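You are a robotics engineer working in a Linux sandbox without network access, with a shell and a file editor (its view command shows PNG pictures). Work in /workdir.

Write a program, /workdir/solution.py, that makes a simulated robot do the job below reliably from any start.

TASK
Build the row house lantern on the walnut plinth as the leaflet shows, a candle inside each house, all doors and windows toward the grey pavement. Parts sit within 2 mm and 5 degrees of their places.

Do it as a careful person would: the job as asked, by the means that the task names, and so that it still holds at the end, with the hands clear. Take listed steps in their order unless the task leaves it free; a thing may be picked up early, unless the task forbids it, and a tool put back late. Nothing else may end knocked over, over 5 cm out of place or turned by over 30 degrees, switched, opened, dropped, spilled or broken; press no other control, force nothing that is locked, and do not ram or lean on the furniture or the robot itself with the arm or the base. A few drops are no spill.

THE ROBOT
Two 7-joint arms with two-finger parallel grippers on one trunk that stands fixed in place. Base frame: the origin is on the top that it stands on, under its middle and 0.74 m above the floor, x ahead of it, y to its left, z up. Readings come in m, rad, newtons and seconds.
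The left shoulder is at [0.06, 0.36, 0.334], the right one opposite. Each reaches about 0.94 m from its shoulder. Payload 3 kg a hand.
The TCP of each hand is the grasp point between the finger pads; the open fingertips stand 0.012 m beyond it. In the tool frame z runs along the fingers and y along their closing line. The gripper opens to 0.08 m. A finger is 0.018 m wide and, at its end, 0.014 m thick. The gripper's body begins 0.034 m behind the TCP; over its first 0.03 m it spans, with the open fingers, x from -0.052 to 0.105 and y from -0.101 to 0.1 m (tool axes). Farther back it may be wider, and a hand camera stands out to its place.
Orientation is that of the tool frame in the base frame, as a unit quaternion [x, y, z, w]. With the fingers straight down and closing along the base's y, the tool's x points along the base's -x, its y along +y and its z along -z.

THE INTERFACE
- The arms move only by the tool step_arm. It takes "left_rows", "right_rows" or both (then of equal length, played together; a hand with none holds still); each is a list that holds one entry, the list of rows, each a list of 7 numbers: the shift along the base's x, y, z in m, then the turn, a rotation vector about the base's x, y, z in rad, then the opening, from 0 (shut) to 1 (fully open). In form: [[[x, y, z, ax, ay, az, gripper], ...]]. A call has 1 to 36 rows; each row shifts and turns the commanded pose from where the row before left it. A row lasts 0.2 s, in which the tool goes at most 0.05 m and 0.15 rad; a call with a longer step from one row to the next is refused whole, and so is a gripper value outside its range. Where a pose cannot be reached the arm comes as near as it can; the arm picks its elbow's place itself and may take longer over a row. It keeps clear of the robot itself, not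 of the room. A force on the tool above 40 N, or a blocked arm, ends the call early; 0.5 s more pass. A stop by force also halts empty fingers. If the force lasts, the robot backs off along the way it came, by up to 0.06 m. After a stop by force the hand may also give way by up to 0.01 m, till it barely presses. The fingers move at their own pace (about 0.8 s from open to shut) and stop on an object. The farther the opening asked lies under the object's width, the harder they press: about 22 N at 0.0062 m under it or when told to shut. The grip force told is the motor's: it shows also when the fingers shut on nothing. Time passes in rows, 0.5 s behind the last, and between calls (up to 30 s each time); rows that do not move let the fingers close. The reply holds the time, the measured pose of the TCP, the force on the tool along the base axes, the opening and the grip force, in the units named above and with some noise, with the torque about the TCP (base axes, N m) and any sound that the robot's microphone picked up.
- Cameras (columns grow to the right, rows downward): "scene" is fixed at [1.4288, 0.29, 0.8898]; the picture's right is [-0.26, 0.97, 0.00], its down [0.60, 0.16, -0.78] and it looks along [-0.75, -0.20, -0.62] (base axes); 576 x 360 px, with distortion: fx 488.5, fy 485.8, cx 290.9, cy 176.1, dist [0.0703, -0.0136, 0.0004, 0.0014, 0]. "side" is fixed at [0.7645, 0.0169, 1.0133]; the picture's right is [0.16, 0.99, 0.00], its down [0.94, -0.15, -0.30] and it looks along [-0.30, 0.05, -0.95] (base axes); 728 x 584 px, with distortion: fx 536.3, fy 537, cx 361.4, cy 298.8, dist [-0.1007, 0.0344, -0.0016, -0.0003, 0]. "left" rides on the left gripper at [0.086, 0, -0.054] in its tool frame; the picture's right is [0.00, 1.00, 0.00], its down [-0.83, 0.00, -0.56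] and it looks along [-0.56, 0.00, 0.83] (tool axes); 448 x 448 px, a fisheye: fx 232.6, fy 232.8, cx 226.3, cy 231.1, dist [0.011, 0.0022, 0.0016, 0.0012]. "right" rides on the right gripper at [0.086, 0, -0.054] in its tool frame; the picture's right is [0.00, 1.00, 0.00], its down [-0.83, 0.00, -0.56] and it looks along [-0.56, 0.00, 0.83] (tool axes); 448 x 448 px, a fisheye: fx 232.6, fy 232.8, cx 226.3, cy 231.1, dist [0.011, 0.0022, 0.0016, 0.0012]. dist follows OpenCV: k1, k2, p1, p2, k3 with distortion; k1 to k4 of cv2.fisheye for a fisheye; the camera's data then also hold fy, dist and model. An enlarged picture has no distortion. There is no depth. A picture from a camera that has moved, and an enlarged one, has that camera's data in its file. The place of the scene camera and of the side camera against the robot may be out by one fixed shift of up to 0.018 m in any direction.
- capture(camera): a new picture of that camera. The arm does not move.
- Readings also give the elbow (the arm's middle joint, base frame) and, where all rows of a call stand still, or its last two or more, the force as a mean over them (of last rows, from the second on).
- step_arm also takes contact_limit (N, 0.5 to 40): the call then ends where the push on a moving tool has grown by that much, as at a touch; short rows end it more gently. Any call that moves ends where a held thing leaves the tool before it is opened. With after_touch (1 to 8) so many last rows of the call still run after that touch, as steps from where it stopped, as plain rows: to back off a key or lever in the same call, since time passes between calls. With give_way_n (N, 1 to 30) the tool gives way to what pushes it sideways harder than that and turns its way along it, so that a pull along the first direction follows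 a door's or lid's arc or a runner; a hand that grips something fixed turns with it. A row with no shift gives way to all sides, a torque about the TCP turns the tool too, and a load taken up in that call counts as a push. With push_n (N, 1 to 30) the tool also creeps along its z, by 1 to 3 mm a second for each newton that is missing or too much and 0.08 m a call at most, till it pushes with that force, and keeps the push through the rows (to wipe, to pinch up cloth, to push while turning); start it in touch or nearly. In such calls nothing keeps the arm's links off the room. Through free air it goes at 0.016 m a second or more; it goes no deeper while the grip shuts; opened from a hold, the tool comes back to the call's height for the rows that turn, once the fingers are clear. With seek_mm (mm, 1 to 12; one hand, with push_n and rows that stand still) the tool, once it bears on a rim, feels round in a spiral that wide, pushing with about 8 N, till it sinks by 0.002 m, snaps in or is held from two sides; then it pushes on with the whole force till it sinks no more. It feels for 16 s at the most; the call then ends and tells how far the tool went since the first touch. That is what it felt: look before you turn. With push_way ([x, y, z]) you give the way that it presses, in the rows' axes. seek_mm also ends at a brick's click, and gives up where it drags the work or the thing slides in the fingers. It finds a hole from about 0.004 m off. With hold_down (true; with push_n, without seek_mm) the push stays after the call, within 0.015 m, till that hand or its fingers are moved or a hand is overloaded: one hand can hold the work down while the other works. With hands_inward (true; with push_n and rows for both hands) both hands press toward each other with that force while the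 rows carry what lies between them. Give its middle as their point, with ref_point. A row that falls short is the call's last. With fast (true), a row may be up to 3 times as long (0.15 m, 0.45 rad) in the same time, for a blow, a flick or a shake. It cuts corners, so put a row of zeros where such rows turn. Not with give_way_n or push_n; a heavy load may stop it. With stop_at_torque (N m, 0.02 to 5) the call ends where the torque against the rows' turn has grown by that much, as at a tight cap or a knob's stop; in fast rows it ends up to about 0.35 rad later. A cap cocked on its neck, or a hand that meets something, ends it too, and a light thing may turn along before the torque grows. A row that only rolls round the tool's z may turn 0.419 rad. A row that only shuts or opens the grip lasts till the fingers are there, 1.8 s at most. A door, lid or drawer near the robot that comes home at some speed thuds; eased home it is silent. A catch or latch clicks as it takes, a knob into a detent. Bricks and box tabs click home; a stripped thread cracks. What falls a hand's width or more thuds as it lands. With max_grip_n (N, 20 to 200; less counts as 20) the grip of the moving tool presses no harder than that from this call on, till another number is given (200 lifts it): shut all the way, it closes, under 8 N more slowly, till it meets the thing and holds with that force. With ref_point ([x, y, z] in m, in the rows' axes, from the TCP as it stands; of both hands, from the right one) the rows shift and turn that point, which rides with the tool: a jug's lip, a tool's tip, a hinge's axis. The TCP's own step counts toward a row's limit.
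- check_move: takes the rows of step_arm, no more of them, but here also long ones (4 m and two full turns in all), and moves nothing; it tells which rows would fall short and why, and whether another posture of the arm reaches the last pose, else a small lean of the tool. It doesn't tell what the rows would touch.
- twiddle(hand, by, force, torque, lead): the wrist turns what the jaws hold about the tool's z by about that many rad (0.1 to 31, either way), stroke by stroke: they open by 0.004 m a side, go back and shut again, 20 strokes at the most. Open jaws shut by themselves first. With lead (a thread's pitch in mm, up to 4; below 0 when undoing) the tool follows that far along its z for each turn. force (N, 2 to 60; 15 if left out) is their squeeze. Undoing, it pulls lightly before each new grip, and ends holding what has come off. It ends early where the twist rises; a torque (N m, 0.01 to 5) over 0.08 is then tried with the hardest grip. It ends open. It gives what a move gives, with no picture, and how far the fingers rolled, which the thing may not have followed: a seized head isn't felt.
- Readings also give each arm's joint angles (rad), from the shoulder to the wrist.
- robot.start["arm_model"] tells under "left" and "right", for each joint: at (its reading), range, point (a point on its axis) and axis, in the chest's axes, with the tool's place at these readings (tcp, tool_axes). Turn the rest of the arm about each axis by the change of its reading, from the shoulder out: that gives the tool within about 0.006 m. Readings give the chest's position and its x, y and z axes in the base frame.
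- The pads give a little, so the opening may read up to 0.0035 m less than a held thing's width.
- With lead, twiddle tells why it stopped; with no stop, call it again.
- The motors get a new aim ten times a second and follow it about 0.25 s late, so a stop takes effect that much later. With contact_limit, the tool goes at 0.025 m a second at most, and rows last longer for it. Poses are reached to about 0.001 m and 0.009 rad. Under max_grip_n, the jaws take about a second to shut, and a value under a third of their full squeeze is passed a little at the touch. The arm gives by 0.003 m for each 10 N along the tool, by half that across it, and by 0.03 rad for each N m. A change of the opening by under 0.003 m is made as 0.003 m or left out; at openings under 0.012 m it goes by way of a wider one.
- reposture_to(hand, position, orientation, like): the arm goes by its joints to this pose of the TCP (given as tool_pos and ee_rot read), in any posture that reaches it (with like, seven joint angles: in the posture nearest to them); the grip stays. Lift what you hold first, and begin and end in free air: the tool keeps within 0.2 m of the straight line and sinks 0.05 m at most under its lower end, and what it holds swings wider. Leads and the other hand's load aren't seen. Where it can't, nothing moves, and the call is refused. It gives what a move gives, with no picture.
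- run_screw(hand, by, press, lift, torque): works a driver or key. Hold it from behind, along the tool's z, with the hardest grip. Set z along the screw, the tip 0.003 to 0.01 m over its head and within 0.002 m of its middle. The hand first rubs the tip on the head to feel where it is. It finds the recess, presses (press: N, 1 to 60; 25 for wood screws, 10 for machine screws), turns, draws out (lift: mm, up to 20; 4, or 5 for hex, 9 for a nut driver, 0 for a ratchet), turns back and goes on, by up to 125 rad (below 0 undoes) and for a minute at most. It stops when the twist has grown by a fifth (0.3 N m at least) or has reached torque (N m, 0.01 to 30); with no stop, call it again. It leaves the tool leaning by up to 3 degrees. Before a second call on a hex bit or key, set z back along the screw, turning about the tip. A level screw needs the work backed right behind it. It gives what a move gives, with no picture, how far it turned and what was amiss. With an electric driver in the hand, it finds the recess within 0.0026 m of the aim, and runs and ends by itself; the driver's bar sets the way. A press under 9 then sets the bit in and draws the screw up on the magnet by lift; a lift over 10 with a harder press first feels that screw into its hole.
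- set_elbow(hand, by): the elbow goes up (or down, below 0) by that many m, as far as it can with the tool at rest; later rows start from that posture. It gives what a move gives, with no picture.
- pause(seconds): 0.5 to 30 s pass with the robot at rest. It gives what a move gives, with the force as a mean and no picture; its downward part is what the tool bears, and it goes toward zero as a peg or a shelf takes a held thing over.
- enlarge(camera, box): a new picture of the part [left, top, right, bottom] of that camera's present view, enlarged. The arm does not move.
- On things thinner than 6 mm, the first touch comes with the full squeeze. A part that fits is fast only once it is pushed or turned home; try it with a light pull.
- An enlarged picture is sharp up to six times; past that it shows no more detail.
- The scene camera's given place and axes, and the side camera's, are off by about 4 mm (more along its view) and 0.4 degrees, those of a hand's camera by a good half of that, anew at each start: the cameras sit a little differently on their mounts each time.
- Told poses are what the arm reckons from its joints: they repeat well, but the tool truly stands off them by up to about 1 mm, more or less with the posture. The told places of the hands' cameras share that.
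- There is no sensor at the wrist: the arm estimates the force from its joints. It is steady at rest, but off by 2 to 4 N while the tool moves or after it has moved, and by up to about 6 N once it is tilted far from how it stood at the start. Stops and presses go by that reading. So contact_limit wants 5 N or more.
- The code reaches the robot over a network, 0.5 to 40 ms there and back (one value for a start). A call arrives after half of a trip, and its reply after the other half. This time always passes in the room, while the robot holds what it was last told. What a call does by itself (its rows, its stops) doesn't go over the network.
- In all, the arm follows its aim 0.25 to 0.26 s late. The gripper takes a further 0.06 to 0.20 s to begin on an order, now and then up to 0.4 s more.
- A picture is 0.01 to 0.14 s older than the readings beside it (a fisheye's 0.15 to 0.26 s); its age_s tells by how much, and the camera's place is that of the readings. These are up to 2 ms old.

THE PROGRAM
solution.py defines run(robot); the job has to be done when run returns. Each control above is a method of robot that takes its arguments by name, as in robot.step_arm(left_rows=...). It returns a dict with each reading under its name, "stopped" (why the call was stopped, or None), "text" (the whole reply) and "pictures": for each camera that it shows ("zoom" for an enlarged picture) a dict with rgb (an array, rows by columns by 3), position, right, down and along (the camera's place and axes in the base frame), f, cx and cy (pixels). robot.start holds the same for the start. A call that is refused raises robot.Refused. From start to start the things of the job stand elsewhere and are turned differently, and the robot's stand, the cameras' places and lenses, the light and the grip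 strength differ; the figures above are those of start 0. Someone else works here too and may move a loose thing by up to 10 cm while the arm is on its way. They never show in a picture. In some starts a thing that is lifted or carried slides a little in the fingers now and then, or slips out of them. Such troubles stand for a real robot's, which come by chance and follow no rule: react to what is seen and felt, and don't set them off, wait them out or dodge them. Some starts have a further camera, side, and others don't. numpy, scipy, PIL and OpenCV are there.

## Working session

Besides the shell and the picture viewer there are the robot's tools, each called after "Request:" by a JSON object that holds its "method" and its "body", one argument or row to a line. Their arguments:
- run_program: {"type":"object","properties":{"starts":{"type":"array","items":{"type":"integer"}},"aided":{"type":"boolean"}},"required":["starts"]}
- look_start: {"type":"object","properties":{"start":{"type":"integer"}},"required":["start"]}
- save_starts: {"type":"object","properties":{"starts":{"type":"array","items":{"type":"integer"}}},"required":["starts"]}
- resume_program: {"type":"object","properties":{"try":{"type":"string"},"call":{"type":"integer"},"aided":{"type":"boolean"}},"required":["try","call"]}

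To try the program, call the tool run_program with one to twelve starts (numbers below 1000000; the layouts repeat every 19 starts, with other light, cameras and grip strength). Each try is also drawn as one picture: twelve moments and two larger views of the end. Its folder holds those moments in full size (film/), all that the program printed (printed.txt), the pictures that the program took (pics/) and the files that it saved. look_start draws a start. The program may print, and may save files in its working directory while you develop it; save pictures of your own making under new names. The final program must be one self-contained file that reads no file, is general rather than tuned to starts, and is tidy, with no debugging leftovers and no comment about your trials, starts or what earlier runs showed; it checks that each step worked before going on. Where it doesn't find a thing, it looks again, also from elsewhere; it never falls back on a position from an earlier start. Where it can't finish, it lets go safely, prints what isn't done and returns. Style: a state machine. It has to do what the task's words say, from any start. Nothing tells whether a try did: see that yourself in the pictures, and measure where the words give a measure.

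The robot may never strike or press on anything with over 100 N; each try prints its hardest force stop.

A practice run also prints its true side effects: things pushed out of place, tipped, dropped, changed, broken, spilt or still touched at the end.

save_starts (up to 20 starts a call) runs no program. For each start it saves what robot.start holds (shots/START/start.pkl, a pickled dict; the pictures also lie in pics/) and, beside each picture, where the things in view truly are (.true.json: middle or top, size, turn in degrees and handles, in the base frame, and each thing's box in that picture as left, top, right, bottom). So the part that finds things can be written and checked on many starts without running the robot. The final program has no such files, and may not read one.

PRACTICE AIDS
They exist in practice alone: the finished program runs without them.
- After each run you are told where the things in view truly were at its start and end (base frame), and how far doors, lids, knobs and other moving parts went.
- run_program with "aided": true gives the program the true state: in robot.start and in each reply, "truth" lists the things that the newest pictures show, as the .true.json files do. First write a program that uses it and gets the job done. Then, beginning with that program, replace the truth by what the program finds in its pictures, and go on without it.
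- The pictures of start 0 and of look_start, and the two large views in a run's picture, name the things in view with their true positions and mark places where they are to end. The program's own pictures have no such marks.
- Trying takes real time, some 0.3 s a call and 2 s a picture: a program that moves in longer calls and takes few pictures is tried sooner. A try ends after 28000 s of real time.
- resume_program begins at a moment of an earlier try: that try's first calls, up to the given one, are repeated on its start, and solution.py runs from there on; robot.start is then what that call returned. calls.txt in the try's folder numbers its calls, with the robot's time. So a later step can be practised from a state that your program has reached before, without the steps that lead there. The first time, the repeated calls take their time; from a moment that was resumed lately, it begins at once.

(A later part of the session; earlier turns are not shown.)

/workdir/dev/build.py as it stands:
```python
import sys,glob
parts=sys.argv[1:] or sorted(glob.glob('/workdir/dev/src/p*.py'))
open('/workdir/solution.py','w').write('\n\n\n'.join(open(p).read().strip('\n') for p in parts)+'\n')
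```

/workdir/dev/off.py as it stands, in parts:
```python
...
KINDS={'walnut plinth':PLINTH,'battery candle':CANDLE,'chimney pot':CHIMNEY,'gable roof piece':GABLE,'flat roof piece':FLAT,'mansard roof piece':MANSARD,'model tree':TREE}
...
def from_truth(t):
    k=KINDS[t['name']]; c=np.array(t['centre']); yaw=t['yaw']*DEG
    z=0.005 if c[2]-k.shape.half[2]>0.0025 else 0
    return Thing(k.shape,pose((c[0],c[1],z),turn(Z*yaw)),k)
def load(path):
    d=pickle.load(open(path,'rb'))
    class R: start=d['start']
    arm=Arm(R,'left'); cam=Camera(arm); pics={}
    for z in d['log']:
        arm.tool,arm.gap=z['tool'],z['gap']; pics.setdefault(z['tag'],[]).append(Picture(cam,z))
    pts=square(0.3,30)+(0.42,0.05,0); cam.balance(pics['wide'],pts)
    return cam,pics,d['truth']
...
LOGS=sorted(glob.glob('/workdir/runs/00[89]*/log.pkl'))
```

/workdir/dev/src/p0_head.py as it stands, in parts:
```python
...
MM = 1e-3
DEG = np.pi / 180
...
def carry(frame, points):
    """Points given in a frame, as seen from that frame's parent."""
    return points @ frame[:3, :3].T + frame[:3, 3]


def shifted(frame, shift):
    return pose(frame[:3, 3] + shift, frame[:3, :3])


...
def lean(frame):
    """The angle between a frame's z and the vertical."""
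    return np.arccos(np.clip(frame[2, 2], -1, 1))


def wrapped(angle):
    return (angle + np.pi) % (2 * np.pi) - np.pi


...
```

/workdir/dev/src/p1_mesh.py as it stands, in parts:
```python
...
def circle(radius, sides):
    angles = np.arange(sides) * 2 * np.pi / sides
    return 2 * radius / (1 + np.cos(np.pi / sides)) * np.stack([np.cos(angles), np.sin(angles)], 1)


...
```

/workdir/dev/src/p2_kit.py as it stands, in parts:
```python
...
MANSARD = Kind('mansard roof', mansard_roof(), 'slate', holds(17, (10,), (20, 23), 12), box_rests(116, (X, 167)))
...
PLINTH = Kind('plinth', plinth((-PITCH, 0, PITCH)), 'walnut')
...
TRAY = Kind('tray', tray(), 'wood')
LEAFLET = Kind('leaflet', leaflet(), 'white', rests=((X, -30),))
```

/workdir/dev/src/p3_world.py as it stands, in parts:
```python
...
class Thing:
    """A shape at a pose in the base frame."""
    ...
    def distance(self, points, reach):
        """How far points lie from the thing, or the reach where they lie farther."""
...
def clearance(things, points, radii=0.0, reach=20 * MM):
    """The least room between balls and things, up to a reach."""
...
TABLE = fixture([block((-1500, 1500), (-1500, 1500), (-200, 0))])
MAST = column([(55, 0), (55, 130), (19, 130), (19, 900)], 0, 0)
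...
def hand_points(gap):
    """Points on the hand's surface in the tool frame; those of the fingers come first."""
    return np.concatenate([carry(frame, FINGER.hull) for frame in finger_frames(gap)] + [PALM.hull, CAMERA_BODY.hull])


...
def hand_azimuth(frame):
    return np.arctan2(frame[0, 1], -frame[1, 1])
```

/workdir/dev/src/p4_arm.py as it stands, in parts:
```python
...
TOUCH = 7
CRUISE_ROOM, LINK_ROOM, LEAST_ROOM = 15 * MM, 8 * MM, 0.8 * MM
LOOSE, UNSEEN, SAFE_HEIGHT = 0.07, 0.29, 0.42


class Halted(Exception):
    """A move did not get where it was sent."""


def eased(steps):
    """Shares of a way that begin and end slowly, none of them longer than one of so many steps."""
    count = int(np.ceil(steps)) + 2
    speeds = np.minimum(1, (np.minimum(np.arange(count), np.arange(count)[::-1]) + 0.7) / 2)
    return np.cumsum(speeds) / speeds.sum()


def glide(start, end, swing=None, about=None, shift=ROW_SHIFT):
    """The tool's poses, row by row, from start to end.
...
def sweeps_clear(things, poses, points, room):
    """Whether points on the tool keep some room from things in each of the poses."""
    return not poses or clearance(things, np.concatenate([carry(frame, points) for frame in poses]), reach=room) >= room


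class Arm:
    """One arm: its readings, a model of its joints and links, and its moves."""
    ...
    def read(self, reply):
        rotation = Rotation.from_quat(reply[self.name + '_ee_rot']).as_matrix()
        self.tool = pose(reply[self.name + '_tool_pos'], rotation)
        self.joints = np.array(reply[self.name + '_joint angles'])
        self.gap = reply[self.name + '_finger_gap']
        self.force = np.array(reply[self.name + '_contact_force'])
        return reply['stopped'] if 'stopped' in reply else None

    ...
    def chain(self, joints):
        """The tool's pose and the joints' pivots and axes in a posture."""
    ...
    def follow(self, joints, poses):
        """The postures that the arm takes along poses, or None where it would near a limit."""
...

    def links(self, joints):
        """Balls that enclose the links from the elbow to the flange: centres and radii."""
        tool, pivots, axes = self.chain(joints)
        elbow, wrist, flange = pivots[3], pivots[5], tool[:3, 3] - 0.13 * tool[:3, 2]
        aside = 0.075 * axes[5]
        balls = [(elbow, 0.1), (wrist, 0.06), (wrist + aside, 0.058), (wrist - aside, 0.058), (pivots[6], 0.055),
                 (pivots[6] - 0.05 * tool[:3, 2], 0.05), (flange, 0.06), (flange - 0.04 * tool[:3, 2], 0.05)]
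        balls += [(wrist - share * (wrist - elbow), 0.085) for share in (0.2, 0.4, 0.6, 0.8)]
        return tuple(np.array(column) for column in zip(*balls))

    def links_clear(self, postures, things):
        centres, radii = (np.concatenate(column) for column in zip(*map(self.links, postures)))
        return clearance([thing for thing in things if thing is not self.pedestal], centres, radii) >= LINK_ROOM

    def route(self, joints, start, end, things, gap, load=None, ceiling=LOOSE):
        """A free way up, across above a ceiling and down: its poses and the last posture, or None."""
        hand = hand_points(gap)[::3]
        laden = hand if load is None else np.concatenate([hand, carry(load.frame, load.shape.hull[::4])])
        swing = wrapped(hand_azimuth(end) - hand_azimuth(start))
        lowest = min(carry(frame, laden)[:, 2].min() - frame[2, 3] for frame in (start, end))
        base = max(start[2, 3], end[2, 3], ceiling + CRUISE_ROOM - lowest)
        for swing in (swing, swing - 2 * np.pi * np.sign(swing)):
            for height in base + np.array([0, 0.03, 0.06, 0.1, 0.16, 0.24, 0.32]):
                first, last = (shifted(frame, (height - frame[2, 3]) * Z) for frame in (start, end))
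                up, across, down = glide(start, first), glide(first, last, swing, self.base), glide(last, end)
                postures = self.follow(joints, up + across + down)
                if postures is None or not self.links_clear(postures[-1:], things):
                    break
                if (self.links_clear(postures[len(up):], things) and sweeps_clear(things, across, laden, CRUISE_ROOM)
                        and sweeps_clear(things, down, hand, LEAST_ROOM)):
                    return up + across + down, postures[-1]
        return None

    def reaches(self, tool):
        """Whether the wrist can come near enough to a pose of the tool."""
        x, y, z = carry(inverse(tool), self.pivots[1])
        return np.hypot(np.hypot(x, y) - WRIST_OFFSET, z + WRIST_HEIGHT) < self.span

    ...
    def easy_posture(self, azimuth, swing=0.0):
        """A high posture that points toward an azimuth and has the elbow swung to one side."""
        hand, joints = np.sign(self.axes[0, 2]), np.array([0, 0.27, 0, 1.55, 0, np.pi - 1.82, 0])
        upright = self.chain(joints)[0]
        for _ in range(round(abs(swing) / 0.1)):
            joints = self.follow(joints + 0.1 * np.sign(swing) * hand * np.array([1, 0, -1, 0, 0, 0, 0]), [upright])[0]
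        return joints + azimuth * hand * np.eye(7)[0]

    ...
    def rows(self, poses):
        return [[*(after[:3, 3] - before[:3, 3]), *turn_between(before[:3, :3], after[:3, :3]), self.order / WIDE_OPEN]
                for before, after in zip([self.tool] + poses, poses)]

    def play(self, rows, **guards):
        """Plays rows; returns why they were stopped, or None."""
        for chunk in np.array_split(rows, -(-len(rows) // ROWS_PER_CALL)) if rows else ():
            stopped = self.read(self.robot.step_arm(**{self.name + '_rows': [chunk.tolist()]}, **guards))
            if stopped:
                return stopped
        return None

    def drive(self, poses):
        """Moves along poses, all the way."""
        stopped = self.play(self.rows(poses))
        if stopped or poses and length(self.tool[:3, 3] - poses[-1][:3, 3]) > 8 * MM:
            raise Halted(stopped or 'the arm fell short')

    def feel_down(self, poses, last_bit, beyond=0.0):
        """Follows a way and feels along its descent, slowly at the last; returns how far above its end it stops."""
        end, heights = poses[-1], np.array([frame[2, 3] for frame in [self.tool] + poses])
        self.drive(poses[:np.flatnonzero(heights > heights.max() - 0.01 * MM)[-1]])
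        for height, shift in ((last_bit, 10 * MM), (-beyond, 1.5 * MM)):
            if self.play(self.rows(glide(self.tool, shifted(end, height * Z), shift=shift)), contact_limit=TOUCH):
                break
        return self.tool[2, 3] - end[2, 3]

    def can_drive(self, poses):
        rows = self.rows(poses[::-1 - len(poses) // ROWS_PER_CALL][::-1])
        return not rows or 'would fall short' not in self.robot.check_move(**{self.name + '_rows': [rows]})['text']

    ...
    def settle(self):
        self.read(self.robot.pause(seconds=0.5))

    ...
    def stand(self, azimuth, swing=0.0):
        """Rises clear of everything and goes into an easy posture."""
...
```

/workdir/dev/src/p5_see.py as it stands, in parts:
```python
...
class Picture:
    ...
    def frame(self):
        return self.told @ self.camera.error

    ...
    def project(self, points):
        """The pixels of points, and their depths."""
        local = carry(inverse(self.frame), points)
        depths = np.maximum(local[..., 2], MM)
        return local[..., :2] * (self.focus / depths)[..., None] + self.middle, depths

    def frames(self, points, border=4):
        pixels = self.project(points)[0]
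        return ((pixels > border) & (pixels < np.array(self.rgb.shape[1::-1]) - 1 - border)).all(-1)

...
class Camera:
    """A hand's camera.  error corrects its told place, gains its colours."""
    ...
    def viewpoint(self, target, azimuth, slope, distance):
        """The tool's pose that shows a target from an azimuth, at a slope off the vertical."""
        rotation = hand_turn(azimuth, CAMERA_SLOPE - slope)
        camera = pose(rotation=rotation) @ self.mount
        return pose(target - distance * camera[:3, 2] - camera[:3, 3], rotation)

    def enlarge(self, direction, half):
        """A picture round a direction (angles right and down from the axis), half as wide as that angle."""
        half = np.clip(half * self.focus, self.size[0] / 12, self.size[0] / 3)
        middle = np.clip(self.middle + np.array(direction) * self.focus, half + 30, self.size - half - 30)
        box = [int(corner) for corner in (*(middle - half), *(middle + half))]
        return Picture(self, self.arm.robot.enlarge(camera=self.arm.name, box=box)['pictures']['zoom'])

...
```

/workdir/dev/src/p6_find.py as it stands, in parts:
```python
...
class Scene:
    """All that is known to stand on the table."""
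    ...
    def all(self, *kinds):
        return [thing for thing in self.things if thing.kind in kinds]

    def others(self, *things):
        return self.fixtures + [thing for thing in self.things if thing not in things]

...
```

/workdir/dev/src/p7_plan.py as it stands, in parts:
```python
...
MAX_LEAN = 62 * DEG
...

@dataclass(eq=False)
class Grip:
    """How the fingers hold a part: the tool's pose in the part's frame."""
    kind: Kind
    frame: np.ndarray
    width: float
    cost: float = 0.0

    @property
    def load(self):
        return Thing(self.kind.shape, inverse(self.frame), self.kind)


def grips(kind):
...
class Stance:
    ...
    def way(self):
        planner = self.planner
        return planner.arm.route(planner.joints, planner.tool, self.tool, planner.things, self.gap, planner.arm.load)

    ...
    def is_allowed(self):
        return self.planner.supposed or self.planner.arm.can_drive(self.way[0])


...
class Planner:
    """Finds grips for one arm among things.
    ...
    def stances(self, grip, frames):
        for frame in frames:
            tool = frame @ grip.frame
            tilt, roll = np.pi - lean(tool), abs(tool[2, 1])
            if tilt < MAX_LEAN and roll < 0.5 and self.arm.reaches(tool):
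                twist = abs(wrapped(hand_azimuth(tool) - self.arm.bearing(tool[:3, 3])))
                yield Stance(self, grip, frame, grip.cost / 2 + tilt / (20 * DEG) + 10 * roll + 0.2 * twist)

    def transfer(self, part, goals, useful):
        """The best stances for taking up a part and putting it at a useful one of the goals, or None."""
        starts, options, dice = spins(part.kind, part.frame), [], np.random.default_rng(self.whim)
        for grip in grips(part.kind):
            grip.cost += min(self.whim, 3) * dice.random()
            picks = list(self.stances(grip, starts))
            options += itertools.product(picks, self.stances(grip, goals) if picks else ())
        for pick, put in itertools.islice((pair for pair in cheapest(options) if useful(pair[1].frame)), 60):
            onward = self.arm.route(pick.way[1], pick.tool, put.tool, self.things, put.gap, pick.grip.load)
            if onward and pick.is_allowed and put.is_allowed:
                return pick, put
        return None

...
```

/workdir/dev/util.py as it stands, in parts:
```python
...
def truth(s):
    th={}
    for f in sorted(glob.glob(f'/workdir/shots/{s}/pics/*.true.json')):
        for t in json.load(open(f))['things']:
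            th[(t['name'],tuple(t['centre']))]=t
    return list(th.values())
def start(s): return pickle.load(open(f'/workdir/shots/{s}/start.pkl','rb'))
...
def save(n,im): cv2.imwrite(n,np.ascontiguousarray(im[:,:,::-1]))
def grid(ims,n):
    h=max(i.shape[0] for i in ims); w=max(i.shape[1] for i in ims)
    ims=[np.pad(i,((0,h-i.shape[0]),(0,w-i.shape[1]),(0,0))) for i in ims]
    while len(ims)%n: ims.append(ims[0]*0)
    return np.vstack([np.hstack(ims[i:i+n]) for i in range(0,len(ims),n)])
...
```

```bash
cd /workdir/dev; export OMP_NUM_THREADS=1 OPENBLAS_NUM_THREADS=1; for s in 6 11; do python3 t_why.py $s | head -30; done
```

```text
[ 0.065 -0.151  0.005] 43.0 [ 0.0803 -0.097   0.023 ] [array([0.1867, 0.229 , 0.1236]), array([0.601 , 0.2466, 0.006 ]), array([ 0.1904, -0.1628,  0.006 ])]
l 90 1.2 az43 tilt-30 ['mast-2'] [] False
l 90 1.2 az43 tilt-20 ['mast-2'] [] False
l 90 1.2 az43 tilt-10 ['mast-2'] [] False
l 90 1.2 az43 tilt0 [] ['mast:3:6'] False
l 90 1.2 az43 tilt10 ['Rp0'] ['mast:3:1'] False
l 90 1.2 az-137 tilt-10 ['Rp0'] ['mast:3:7'] False
l 90 1.2 az-137 tilt0 [] [] False
l 90 1.2 az-137 tilt10 ['mast-2'] [] False
l 90 1.2 az-137 tilt20 ['mast-2'] [] False
l 90 1.2 az-137 tilt30 ['mast-2'] ['mast:3:-28'] False
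l 90 1.2 az-137 tilt40 ['mast-2'] ['mast:3:-8'] False
l 90 1.2 az-137 tilt50 ['mast-2'] [] False
l 90 1.2 az-137 tilt60 ['mast-2', 'tray1'] ['leaflet:2:-5'] False
l 90 4.2 az133 tilt-10 ['mast-5', 'tray1'] ['mast:3:-5'] False
l 90 4.2 az133 tilt0 [] ['mast:3:-5'] False
l 90 4.2 az133 tilt10 ['Rp1', 'tray1'] [] False
l 90 4.2 az-47 tilt-10 ['Rp1', 'tray1'] [] False
l 90 4.2 az-47 tilt0 [] [] False
l 90 4.2 az-47 tilt10 ['tray1'] ['mast:3:0'] False
l 90 4.2 az-47 tilt20 ['tray-0'] ['mast:3:-5'] False
l 90 4.2 az-47 tilt30 ['tray-1'] ['mast:6:-10'] False
l 130 1.2 az43 tilt-30 ['mast-2'] [] False
l 130 1.2 az43 tilt-20 ['mast-2'] [] False
l 130 1.2 az43 tilt-10 ['mast-2'] [] False
l 130 1.2 az43 tilt0 [] [] False
l 130 1.2 az43 tilt10 ['Rp0'] ['mast:3:5'] False
l 130 1.2 az-137 tilt-10 ['Rp0'] ['mast:3:7'] False
l 130 1.2 az-137 tilt0 [] [] False
l 130 1.2 az-137 tilt10 ['mast-2'] [] False
[ 0.062 -0.154  0.005] 42.0 [ 0.0845 -0.097   0.023 ] [array([0.1867, 0.229 , 0.1236]), array([0.601 , 0.2466, 0.006 ]), array([ 0.1904, -0.1628,  0.006 ])]
l 90 1.2 az42 tilt-30 ['mast-1'] [] False
l 90 1.2 az42 tilt-20 ['mast-1'] [] False
l 90 1.2 az42 tilt-10 ['mast-1'] [] False
l 90 1.2 az42 tilt0 [] ['mast:3:5'] False
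l 90 1.2 az42 tilt10 ['Rp-4'] ['mast:3:1'] False
l 90 1.2 az-138 tilt-10 ['Rp-4'] ['mast:3:7'] False
l 90 1.2 az-138 tilt0 [] [] False
l 90 1.2 az-138 tilt10 ['mast-1'] [] False
l 90 1.2 az-138 tilt20 ['mast-1'] [] False
l 90 1.2 az-138 tilt30 ['mast-1'] ['mast:3:-27'] False
l 90 1.2 az-138 tilt40 ['mast-1'] ['mast:3:-7'] False
l 90 1.2 az-138 tilt50 ['mast-1'] [] False
l 90 1.2 az-138 tilt60 ['mast-1', 'tray1'] ['leaflet:2:-2'] False
l 90 4.2 az132 tilt-10 ['mast-3', 'tray1'] ['mast:3:-6'] False
l 90 4.2 az132 tilt0 [] ['mast:3:-6'] False
l 90 4.2 az132 tilt10 ['Rp1', 'tray1'] [] False
l 90 4.2 az-48 tilt-10 ['Rp1', 'tray1'] [] False
l 90 4.2 az-48 tilt0 [] [] False
l 90 4.2 az-48 tilt10 ['tray1'] ['mast:3:-2'] False
l 90 4.2 az-48 tilt20 ['tray-0'] ['mast:3:-6'] False
l 90 4.2 az-48 tilt30 ['tray-1'] ['mast:3:-10'] False
l 130 1.2 az42 tilt-30 ['mast-1'] [] False
l 130 1.2 az42 tilt-20 ['mast-1'] [] False
l 130 1.2 az42 tilt-10 ['mast-1'] [] False
l 130 1.2 az42 tilt0 [] [] False
l 130 1.2 az42 tilt10 ['Rp-4'] ['mast:3:5'] False
l 130 1.2 az-138 tilt-10 ['Rp-4'] ['mast:3:7'] False
l 130 1.2 az-138 tilt0 [] [] False
l 130 1.2 az-138 tilt10 ['mast-1'] [] False
```

```bash
cd /workdir/dev; cat > t_why2.py <<'E'
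from off import *
K={k.name:k for k in list(KINDS.values())+[TRAY,LEAFLET,PLINTH]}
st=int(sys.argv[1]); kind=MANSARD
class R: start=start(st)
L,Rr=Arm(R,'left'),Arm(R,'right'); S=Scene([MAST,L.pedestal,Rr.pedestal])
S.things=[Thing(K[n].shape,f,K[n]) for n,f in pickle.load(open('scene_10.pkl','rb')) if n in('tray','leaflet')]
part=[from_truth(t) for t in truth(st) if 'mansard' in t['name']][0]
names={id(MAST):'mast',id(L.pedestal):'Lp',id(Rr.pedestal):'Rp',id(TABLE):'table'}
nm=lambda t:names.get(id(t)) or t.kind.name[:7]
A=L
for sw in (90,130):
  pl=Planner(A,S.others(part),A.easy_posture(-60*DEG,sw*DEG))
  for g in grips(kind):
    if abs(g.cost-1.2)>.01 and abs(g.cost-4.2)>.01: continue
    for s in pl.stances(g,[part.frame]):
        if lean(s.tool)<179*DEG: continue
        print(sw,g.cost,'az',round(hand_azimuth(s.tool)/DEG),'opening',s.opening)
        if not s.opening: continue
        start_,end=pl.tool,s.tool; hand=hand_points(s.gap)[::3]
        swing=wrapped(hand_azimuth(end)-hand_azimuth(start_))
        for swing in (swing, swing - 2 * np.pi * np.sign(swing)):
            height=max(start_[2,3],end[2,3])
            first, last = (shifted(frame, (height - frame[2, 3]) * Z) for frame in (start_, end))
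            up, across, down = glide(start_, first), glide(first, last, swing, A.base), glide(last, end)
            ps=A.follow(pl.joints,up+across+down)
            if ps is None: print('   nofollow',round(swing/DEG)); continue
            lk=[min((clearance([t],*A.links(p))*1e3,nm(t),int(np.argmin(t.distance(A.links(p)[0],A.links(p)[1]+.02)-A.links(p)[1]))) for t in pl.things if t is not A.pedestal) for p in ps]
            print('   swing',round(swing/DEG),'h',round(height,2),len(across),len(down),[(i,round(a),b,c) for i,(a,b,c) in enumerate(lk) if a<8], 'across',[nm(t) for t in pl.things if not sweeps_clear([t],across,hand,CRUISE_ROOM)],'down',[nm(t) for t in pl.things if not sweeps_clear([t],down,hand,LEAST_ROOM)])
E
export OMP_NUM_THREADS=1 OPENBLAS_NUM_THREADS=1; python3 t_why2.py 6
```

```text
90 1.2 az 43 opening (0.059000000000000004, 1.0)
   swing -77 h 0.39 12 11 [(9, 5, 'mast', 3), (10, -14, 'mast', 3), (11, -22, 'mast', 3), (12, -21, 'mast', 3), (13, -20, 'mast', 3), (14, -19, 'mast', 3), (15, -18, 'mast', 3), (16, -16, 'mast', 3), (17, -13, 'mast', 3), (18, -10, 'mast', 3), (19, -6, 'mast', 3), (20, -1, 'mast', 3), (21, 3, 'mast', 3), (22, 4, 'mast', 3)] across [] down []
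   nofollow 283
90 1.2 az -137 opening (0.059000000000000004, 1.0)
   nofollow 103
   swing -257 h 0.39 35 11 [(33, 4, 'mast', 3), (34, 2, 'mast', 3), (35, 2, 'mast', 3), (36, 3, 'mast', 3), (37, 5, 'mast', 3), (38, 6, 'mast', 3), (39, 7, 'mast', 3)] across ['Rp'] down []
90 4.2 az 133 opening (0.063, 1.0)
   swing 13 h 0.39 11 11 [(8, 0, 'mast', 3), (9, -20, 'mast', 3), (10, -28, 'mast', 3), (11, -28, 'mast', 3), (12, -28, 'mast', 3), (13, -28, 'mast', 3), (14, -27, 'mast', 3), (15, -27, 'mast', 3), (16, -28, 'mast', 3), (17, -27, 'mast', 3), (18, -23, 'mast', 3), (19, -18, 'mast', 3), (20, -14, 'mast', 3), (21, -11, 'mast', 3)] across ['Rp'] down []
   nofollow -347
90 4.2 az -47 opening (0.063, 1.0)
   swing -167 h 0.39 23 11 [(20, 3, 'mast', 3), (21, -5, 'mast', 3), (22, -8, 'mast', 3), (23, -8, 'mast', 3), (24, -6, 'mast', 3), (25, -4, 'mast', 3), (26, -2, 'mast', 3), (27, 0, 'mast', 3), (28, 2, 'mast', 3), (29, 4, 'mast', 3), (30, 7, 'mast', 3)] across ['Rp'] down []
   nofollow 193
130 1.2 az 43 opening (0.059000000000000004, 1.0)
   swing -77 h 0.39 12 11 [(10, -4, 'mast', 3), (11, -12, 'mast', 3), (12, -11, 'mast', 3), (13, -9, 'mast', 3), (14, -8, 'mast', 3), (15, -6, 'mast', 3), (16, -3, 'mast', 3), (17, -1, 'mast', 3), (18, 2, 'mast', 3), (19, 4, 'mast', 3), (20, 7, 'mast', 3)] across [] down []
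   nofollow 283
130 1.2 az -137 opening (0.059000000000000004, 1.0)
   nofollow 103
   nofollow -257
130 4.2 az 133 opening (0.063, 1.0)
   swing 13 h 0.39 11 11 [(8, 7, 'mast', 3), (9, -15, 'mast', 3), (10, -24, 'mast', 3), (11, -24, 'mast', 3), (12, -23, 'mast', 3), (13, -22, 'mast', 3), (14, -21, 'mast', 3), (15, -20, 'mast', 3), (16, -17, 'mast', 3), (17, -14, 'mast', 3), (18, -9, 'mast', 3), (19, -4, 'mast', 3), (20, 0, 'mast', 3), (21, 2, 'mast', 3)] across ['Rp'] down []
   nofollow -347
130 4.2 az -47 opening (0.063, 1.0)
   swing -167 h 0.39 23 11 [(21, 3, 'mast', 3), (22, -1, 'mast', 3), (23, 0, 'mast', 3), (24, 1, 'mast', 3), (25, 3, 'mast', 3), (26, 4, 'mast', 3), (27, 6, 'mast', 3), (28, 7, 'mast', 3)] across ['Rp'] down []
   nofollow 193
```

```bash
cd /workdir/dev; cat > t_balls.py <<'E'
from off import *
ims=[]
for st in (0,):
    class R: start=start(st)
    for cam in ('side','scene'):
        p=R.start['pictures'].get(cam)
        if p is None: continue
        p=dict(p); 
        for k in ('position','right','down','along'): p[k]=np.array(p[k])
        z=1.3 if cam=='side' else 1.64
        im=cv2.resize(p['rgb'],None,fx=z,fy=z)
        for n in ('left','right'):
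            A=Arm(R,n); c,r=A.links(A.joints); print(n,A.chain(A.joints)[2][5])
            uv=project(p,c); d=(c-p['position'])@p['along']
            for i in range(len(c)):
                col={2:(255,0,0),3:(0,0,255)}.get(i,(0,160,0))
                cv2.circle(im,tuple(int(v*z) for v in uv[i]),int(r[i]/d[i]*p['f']*z),col,1,cv2.LINE_AA)
        ims.append(im)
save('/tmp/a.png',grid(ims,1))
E
python3 t_balls.py
```

```text
left [0.083  0.9966 0.0003]
right [-0.2573  0.9663 -0.0016]
left [0.083  0.9966 0.0003]
right [-0.2573  0.9663 -0.0016]
```

View /tmp/a.png

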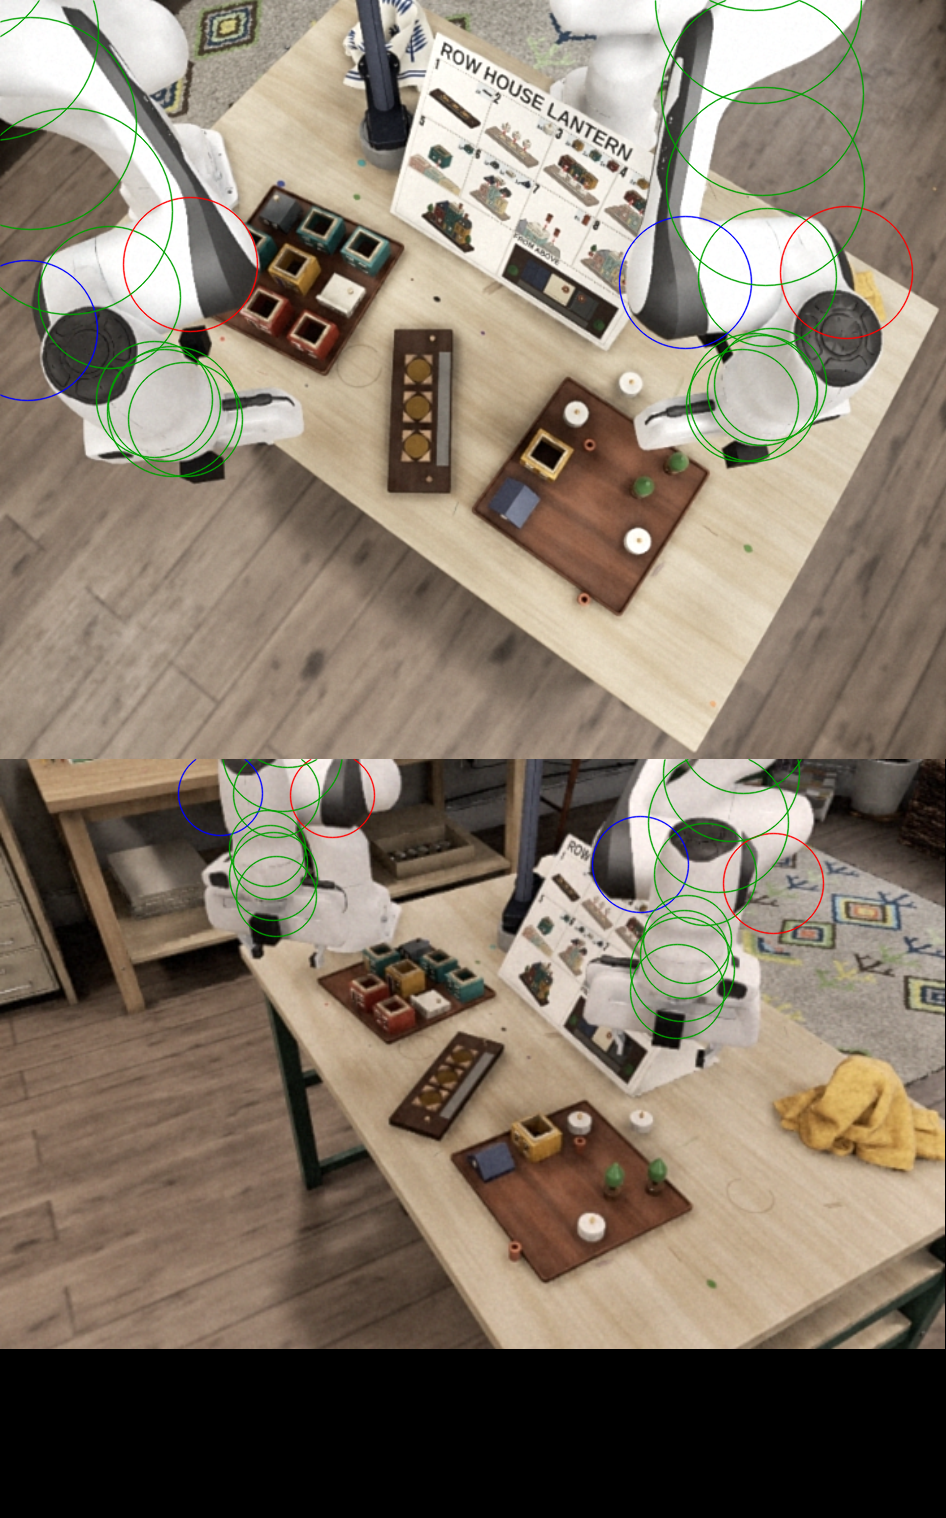

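```bash
cd /workdir/dev; python3 - <<'E'
import re
p='src/p4_arm.py'; s=open(p).read()
old=s[s.index("    def links(self, joints):"):s.index("    def links_clear")]
new='''    def links(self, joints):
        """Balls that enclose the links from the elbow to the flange: centres and radii."""
        tool, pivots, axes = self.chain(joints)
        elbow, wrist, back = pivots[3], pivots[5], -tool[:3, 2]
        inward, upward = -np.sign(self.base[1]) * axes[5], np.sign(axes[4] @ (elbow - wrist)) * axes[4]
        balls = [(elbow, 0.11), (pivots[6], 0.058), (pivots[6] + 0.05 * back, 0.05),
                 (tool[:3, 3] + 0.13 * back, 0.06), (tool[:3, 3] + 0.17 * back, 0.05)]
        balls += [(wrist + along * upward + aside * inward, radius) for along, aside, radius in FOREARM]
        return tuple(np.array(column) for column in zip(*balls))

'''
s=s.replace(old,new)
old=s[s.index("    def route(self"):s.index("    def reaches")]
new='''    def route(self, joints, start, end, things, gap, load=None, ceiling=LOOSE):
        """A free way up, across above a ceiling and down, or None."""
        hand = hand_points(gap)[::3]
        laden = hand if load is None else np.concatenate([hand, carry(load.frame, load.shape.hull[::4])])
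        swing = wrapped(hand_azimuth(end) - hand_azimuth(start))
        base = ceiling + CRUISE_ROOM - min(carry(frame, laden)[:, 2].min() - frame[2, 3] for frame in (start, end))
        heights = np.unique(np.maximum(base + CLIMBS, min(start[2, 3], end[2, 3])))
        for swing in (swing, swing - 2 * np.pi * np.sign(swing)):
            for height in heights:
                first, last = (shifted(frame, max(0, height - frame[2, 3]) * Z) for frame in (start, end))
                up, across, down = glide(start, first), glide(first, last, swing, self.base), glide(last, end)
                if not sweeps_clear(things, across, laden, CRUISE_ROOM):
                    continue
                postures = self.follow(joints, up + across + down)
                if postures is None or not self.links_clear(postures[-1:], things):
                    break
                if not sweeps_clear(things, down, hand, LEAST_ROOM):
                    return None
                if self.links_clear(postures[len(up):], things):
                    return Way(up + across, down, postures[-1] if postures else joints)
        return None

'''
s=s.replace(old,new)
s=s.replace('''        centres, radii = (np.concatenate(column) for column in zip(*map(self.links, postures)))
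''','''        if not postures:
            return True
        centres, radii = (np.concatenate(column) for column in zip(*map(self.links, postures)))
''')
s=s.replace('''LOOSE, UNSEEN, SAFE_HEIGHT = 0.07, 0.29, 0.42
''','''LOOSE, UNSEEN, SAFE_HEIGHT = 0.07, 0.29, 0.42
CLIMBS = np.array([0, 0.03, 0.06, 0.1, 0.16, 0.24, 0.32])
FOREARM = ((0, -0.01, 0.06), (0, 0.075, 0.058), (0.07, 0.085, 0.045), (0.14, 0.065, 0.048),
           (0.21, 0.02, 0.07), (0.3, 0, 0.075))
''')
s=s.replace('''def eased(steps):''','''@dataclass
class Way:
    """The tool's poses up to a place above the end, those of the descent, and the arm's last posture."""
    lead: list
    descent: list
    posture: np.ndarray

    @property
    def poses(self):
        return self.lead + self.descent


def eased(steps):''')
old=s[s.index("    def feel_down"):s.index("    def can_drive")]
new='''    def feel_down(self, end, last_bit, beyond=0.0):
        """Feels its way down to a pose, slowly over the last bit; returns how far above it the tool stops."""
        for height, shift in ((last_bit, 10 * MM), (-beyond, 1.5 * MM)):
            if self.play(self.rows(glide(self.tool, shifted(end, height * Z), shift=shift)), contact_limit=TOUCH):
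                break
        return self.tool[2, 3] - end[2, 3]

'''
s=s.replace(old,new)
open(p,'w').write(s)
p='src/p7_plan.py'; s=open(p).read()
s=s.replace("can_drive(self.way[0])","can_drive(self.way.poses)").replace("route(pick.way[1],","route(pick.way.posture,")
open(p,'w').write(s)
E
sed -i 's/col={2:(255,0,0),3:(0,0,255)}.get(i,(0,160,0))/col=(255,0,0) if i>4 else (0,160,0)/; s/save(.\/tmp\/a.png.,grid(ims,1))/save("\/tmp\/a.png",grid([ims[0][:520],ims[1][:330]],1))/' t_balls.py; python3 t_balls.py
export OMP_NUM_THREADS=1 OPENBLAS_NUM_THREADS=1; (timeout 550 python3 t_plan.py 6 11 12 > /tmp/p1.txt &  timeout 550 python3 t_plan.py 14 18 17 > /tmp/p2.txt; wait); cat /tmp/p1.txt /tmp/p2.txt
```

```text
left [0.083  0.9966 0.0003]
right [-0.2573  0.9663 -0.0016]
left [0.083  0.9966 0.0003]
right [-0.2573  0.9663 -0.0016]
6 118 52s NONE mansard roof [ 0.06 -0.15];  tree l0 r0 tilt30 m6.0>tilt30 m6.0 4s;
11 103 60s NONE mansard roof [ 0.06 -0.15];  tree l0 r0 tilt30 m6.0>tilt30 m6.0 4s;
12 120 70s STAGE teal grou l0 r8 tilt-10 m6.0>tilt-10 m6.0 12s; NONE mansard roof [ 0.07 -0.15];  tree l0 r0 tilt30 m6.0>tilt30 m6.0 5s;
14 156 64s NONE mansard roof [ 0.06 -0.15];  tree l0 r0 tilt30 m6.0>tilt30 m6.0 4s;
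18 -15 56s NONE mansard roof [ 0.06 -0.15];  tree l0 r0 tilt30 m6.0>tilt30 m6.0 5s;
17 -49 13s  tree l0 r0 tilt30 m6.0>tilt30 m6.0 5s;
```

View /tmp/a.png

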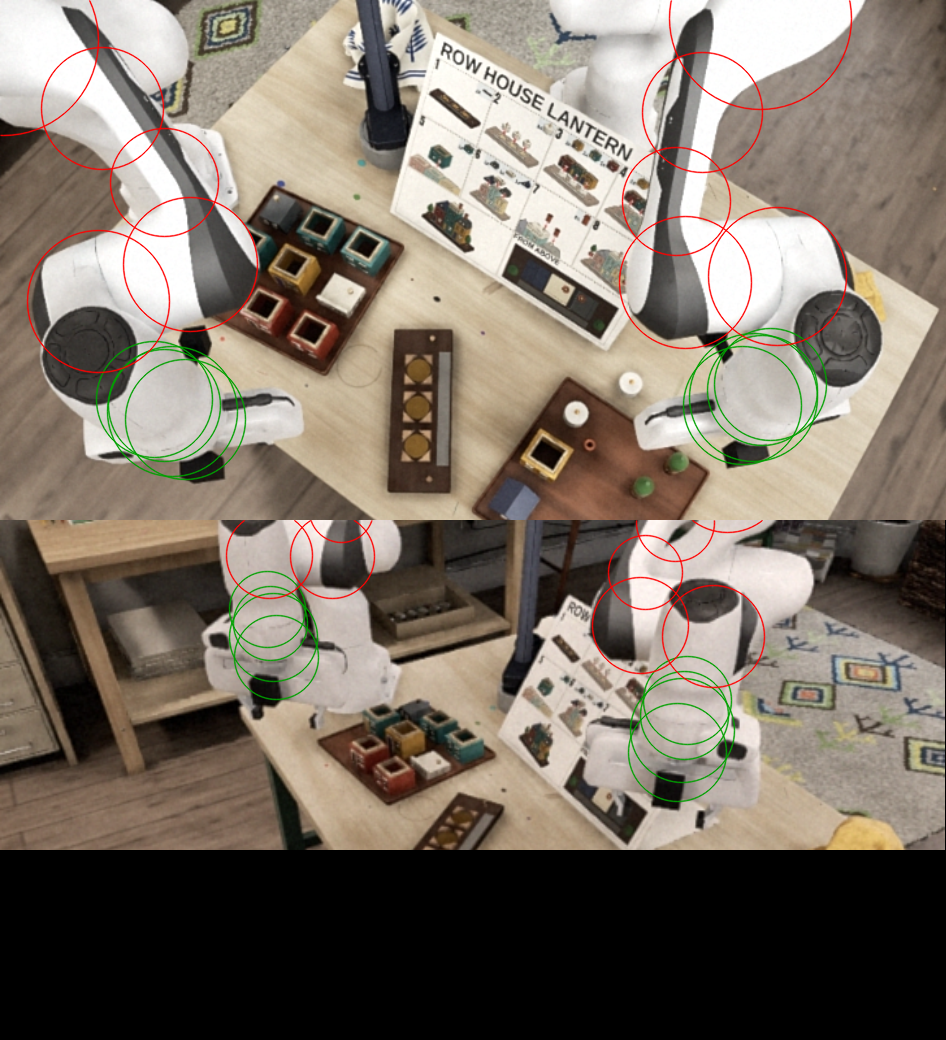

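```bash
cd /workdir/dev; cat > t_why3.py <<'E'
from off import *
K={k.name:k for k in list(KINDS.values())+[TRAY,LEAFLET,PLINTH]}
st=int(sys.argv[1]); kind=MANSARD
class R: start=start(st)
L,Rr=Arm(R,'left'),Arm(R,'right'); S=Scene([MAST,L.pedestal,Rr.pedestal])
S.things=[Thing(K[n].shape,f,K[n]) for n,f in pickle.load(open('scene_10.pkl','rb')) if n in('tray','leaflet')]
part=[from_truth(t) for t in truth(st) if 'mansard' in t['name']][0]
names={id(MAST):'mast',id(L.pedestal):'Lp',id(Rr.pedestal):'Rp',id(TABLE):'table'}
nm=lambda t:names.get(id(t)) or t.kind.name[:7]
print(Rr.limits.round(2).tolist())
for g in grips(kind):
  if abs(g.cost-1.2)>.01 and abs(g.cost-4.2)>.01: continue
  tool=part.frame@g.frame
  if np.pi-lean(tool)>MAX_LEAN: continue
  hp=carry(tool,hand_points(g.width+7*MM)); things=S.others(part)+[TABLE]
  hc=min((clearance([t],hp)*1e3,nm(t)) for t in things)
  if hc[0]<-6: continue
  out=[]
  for A,a in((L,-60),(Rr,60)):
    for sw in (-130,-90,-50,0,50,90,130):
        try: j=A.easy_posture(a*DEG,sw*DEG)
        except Exception: continue
        t0=A.chain(j)[0]; over=shifted(tool,.15*Z)
        for k in(0,1):
            w=wrapped(hand_azimuth(over)-hand_azimuth(t0)); w-=k*2*np.pi*np.sign(w)
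            ps=A.follow(j,glide(t0,over,w,A.base)+glide(over,tool))
            if ps:
                c,r=(np.concatenate(x) for x in zip(*map(A.links,ps[-6:])))
                lc=clearance([t for t in things if t is not A.pedestal],c,r)*1e3
                if lc>0: out.append('%s%d:%.0f'%(A.name[0],sw,lc))
  if out: print('%.1f az%.0f tilt%.0f hand %.0f %s'%(g.cost,hand_azimuth(tool)/DEG,(np.pi-lean(tool))/DEG*np.sign(tool[2,0]+1e-9),*hc),*out)
E
export OMP_NUM_THREADS=1 OPENBLAS_NUM_THREADS=1; python3 t_why3.py 6
cat > t_mast.py <<'E'
from off import *
ims=[]
for path in LOGS[:2]:
    cam,pics,tr=load(path)
    c=[p for p in pics['tile']+pics['wide'] if p.frames(np.array([[0,0,.05]]),40).all()]
    for p in c[:3]:
        im=cv2.resize(p.rgb,None,fx=1,fy=1)
        for r,z in((55,0),(55,130),(19,130),(19,250)):
            P=np.c_[circle(r,40),np.full(40,z)]*MM
            for u in p.project(P)[0]: cv2.circle(im,tuple(int(v) for v in u),1,(255,0,0) if z==0 else (0,255,0),-1)
        ims.append(im[::-1,::-1])
save('/tmp/a.png',grid(ims[:6],3))
E
python3 t_mast.py
```

```text
[[-2.86, 2.86], [-1.73, 1.73], [-2.86, 2.86], [0.1, 3.04], [-2.86, 2.86], [-0.58, 3.12], [-3.65, 2.08]]
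1.2 az43 tilt-30 hand -2 mast l90:20 l130:20 r-90:20
1.2 az43 tilt-20 hand -2 mast l90:20 l130:20
1.2 az43 tilt-10 hand -2 mast l90:5 l130:17
1.2 az43 tilt0 hand 3 mast l130:1
1.2 az-137 tilt-10 hand 0 Rp l90:3 l130:5
1.2 az-137 tilt0 hand 3 mast l90:7 l130:9
1.2 az-137 tilt10 hand -2 mast l50:10 l90:20 l130:20
1.2 az-137 tilt20 hand -2 mast l50:20 l90:20 l130:20
1.2 az-137 tilt30 hand -2 mast l50:20 l90:20 l130:12
1.2 az-137 tilt40 hand -2 mast l0:8 l50:11 l50:20 l90:20 l130:2 r-130:20 r-90:20 r-50:5 r0:10
1.2 az-137 tilt50 hand -2 mast l0:20 l50:20 l50:13 l90:11 l90:14 l130:12 r-130:20 r-90:20 r-50:16 r0:20
1.2 az-137 tilt60 hand -2 mast l0:13 l50:13 l90:13 l130:13 r-130:13 r-90:13 r-50:13 r0:13
4.2 az133 tilt10 hand 1 tray l90:6 l130:18
4.2 az-47 tilt-10 hand 1 tray l50:12 l90:20 l130:20
4.2 az-47 tilt0 hand 2 tray l90:2 l130:7
```

View /tmp/a.png

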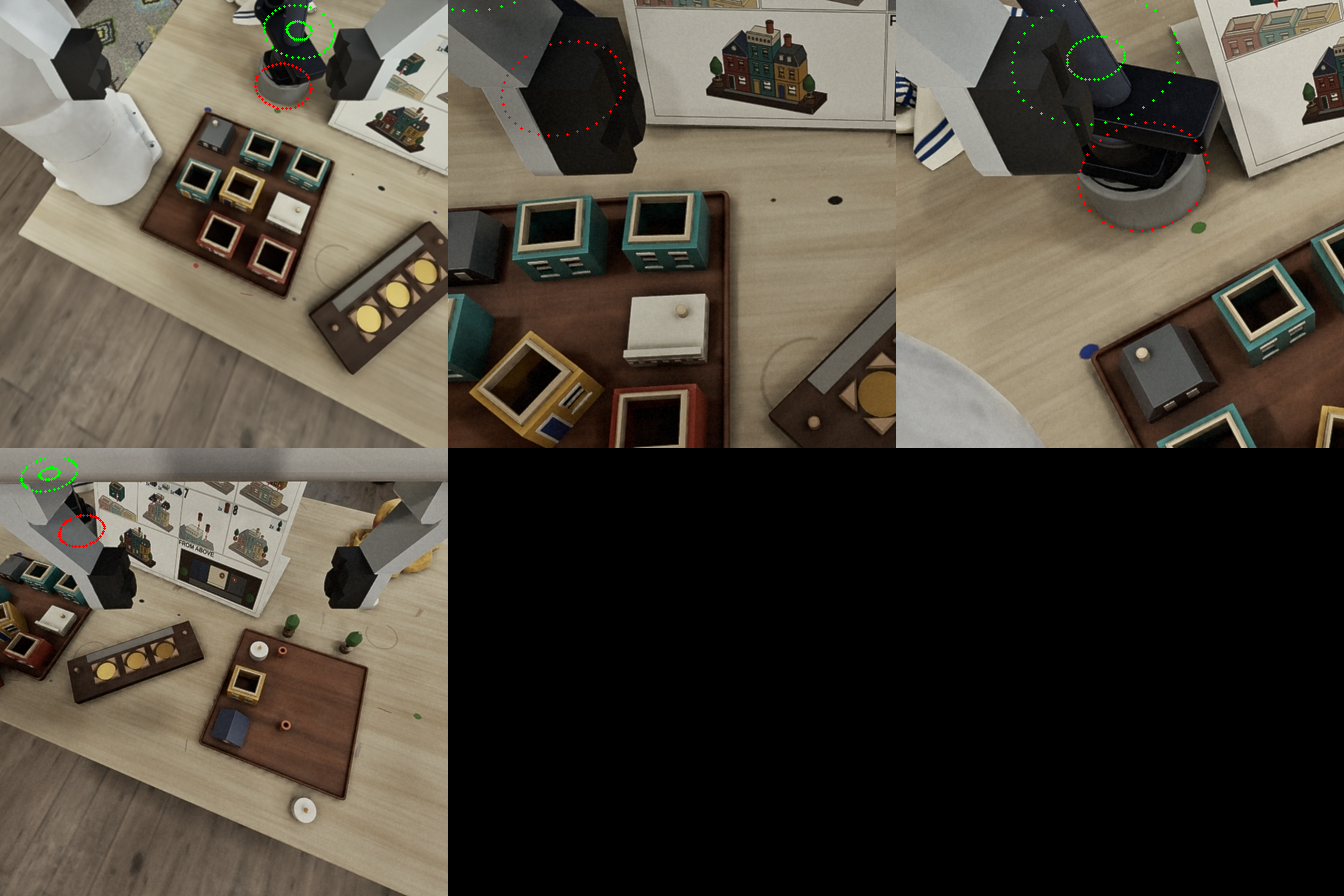

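```bash
cd /workdir/dev; cat > x_mast.py <<'E'
import pickle
def run(robot):
    L,R=Arm(robot,'left'),Arm(robot,'right'); C=Camera(L); log=[]
    R.stand(-110*DEG)
    things=[MAST,R.pedestal,L.pedestal,TABLE]
    for az,sl,d in((-20,50,.45),(-45,40,.42),(-20,20,.42),(-60,35,.40),(-35,60,.55),(-70,25,.45),(-90,20,.45)):
        for sw in (None,0,60,100):
            if sw is not None: j=L.easy_posture(-50*DEG,sw*DEG); t=L.chain(j)[0]
            else: j,t=L.joints,L.tool
            v=C.viewpoint(np.array([0,0,.06]),az*DEG,sl*DEG,d)
            w=L.reaches(v) and L.route(j,t,v,things,.08,None,UNSEEN)
            if w:
                if sw is not None: L.stand(-50*DEG,sw*DEG); w=L.route(L.joints,L.tool,v,things,.08,None,UNSEEN)
                if w and L.can_drive(w.poses):
                    L.drive(w.poses); L.settle()
                    z=robot.enlarge(camera='left',box=[int(C.middle[0]-55),int(C.middle[1]-55),int(C.middle[0]+55),int(C.middle[1]+55)])['pictures']['zoom']
                    log.append(z); print(az,sl,sw,v[:3,3]); break
    pickle.dump(dict(log=log),open('log.pkl','wb'))
E
python3 build.py src/p*.py x_mast.py
```

```text
(no output)
```

Request:
{"method": "run_program", "body": {
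  "starts": [6]
}}

```text
start 6: the program ran to its end; ended at 33 s after 18 calls; force stops 0; side effects: none; picture: runs/013_start6/film.png
truly, at the start (base frame, m): walnut plinth middle [0.417, 0.037, 0.013], turned 118.0 degrees; battery candle middle [0.518, 0.201, 0.021], turned 54.0 degrees; red ground floor piece middle [0.178, -0.28, 0.029], turned -129.0 degrees; red upper floor piece middle [0.296, -0.153, 0.026], turned 43.0 degrees; gable roof piece middle [0.649, 0.111, 0.023], turned 56.0 degrees; battery candle middle [0.647, 0.204, 0.021], turned -51.0 degrees; teal ground floor piece middle [0.12, -0.209, 0.029], turned 41.0 degrees; teal upper floor piece middle [0.185, -0.037, 0.026], turned 41.0 degrees; teal upper floor piece middle [0.125, -0.094, 0.026], turned 46.0 degrees; flat roof piece middle [0.24, -0.095, 0.017], turned 42.0 degrees; chimney pot middle [0.662, 0.252, 0.016], turned -19.0 degrees; battery candle middle [0.699, 0.143, 0.021], turned -173.0 degrees; yellow ground floor piece middle [0.18, -0.152, 0.029], turned 43.0 degrees; yellow upper floor piece middle [0.584, 0.156, 0.026], turned 57.0 degrees; mansard roof piece middle [0.065, -0.151, 0.023], turned 43.0 degrees; chimney pot middle [0.564, 0.234, 0.016], turned 152.0 degrees
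truly, at the end (base frame, m): walnut plinth middle [0.417, 0.037, 0.013], turned 118.0 degrees; battery candle middle [0.518, 0.201, 0.021], turned 54.0 degrees; red ground floor piece middle [0.178, -0.28, 0.029], turned -129.0 degrees; red upper floor piece middle [0.296, -0.153, 0.026], turned 43.0 degrees; gable roof piece middle [0.649, 0.111, 0.023], turned 56.0 degrees; battery candle middle [0.647, 0.204, 0.021], turned -51.0 degrees; teal ground floor piece middle [0.12, -0.209, 0.029], turned 41.0 degrees; teal upper floor piece middle [0.185, -0.037, 0.026], turned 41.0 degrees; teal upper floor piece middle [0.125, -0.094, 0.026], turned 46.0 degrees; flat roof piece middle [0.24, -0.095, 0.017], turned 42.0 degrees; chimney pot middle [0.662, 0.252, 0.016], turned -19.0 degrees; battery candle middle [0.699, 0.143, 0.021], turned -173.0 degrees; yellow ground floor piece middle [0.18, -0.152, 0.029], turned 43.0 degrees; yellow upper floor piece middle [0.584, 0.156, 0.026], turned 57.0 degrees; mansard roof piece middle [0.065, -0.151, 0.023], turned 43.0 degrees; chimney pot middle [0.564, 0.234, 0.016], turned 152.0 degrees
-20 50 None [ 0.2327009  -0.08527571  0.31934766]
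-45 40 60 [ 0.12668342 -0.12741425  0.33552531]
-35 60 None [ 0.30752853 -0.21611161  0.32208798]
```

```bash
cd /workdir/dev; cat > t_mast.py <<'E'
from off import *
d=pickle.load(open('/workdir/runs/013_start6/log.pkl','rb')); ims=[]
for z in d['log']:
    z=dict(z); 
    for k in ('position','right','down','along'): z[k]=np.array(z[k])
    z.pop('model',None); z['fy']=z['f']
    im=np.clip((z['rgb']/255.)**.55*255,0,255).astype(np.uint8)
    for r,h,c in((50,0,(255,0,0)),(50,35,(255,255,0)),(35,80,(0,255,0)),(19,130,(0,255,255))):
        P=np.c_[circle(r,30),np.full(30,h)]*MM
        for u in project(z,P): cv2.circle(im,tuple(int(v) for v in u),1,c,-1)
    ims.append(im[::-1,::-1])
save('/tmp/a.png',grid(ims,3))
E
python3 t_mast.py
```

```text
(no output)
```

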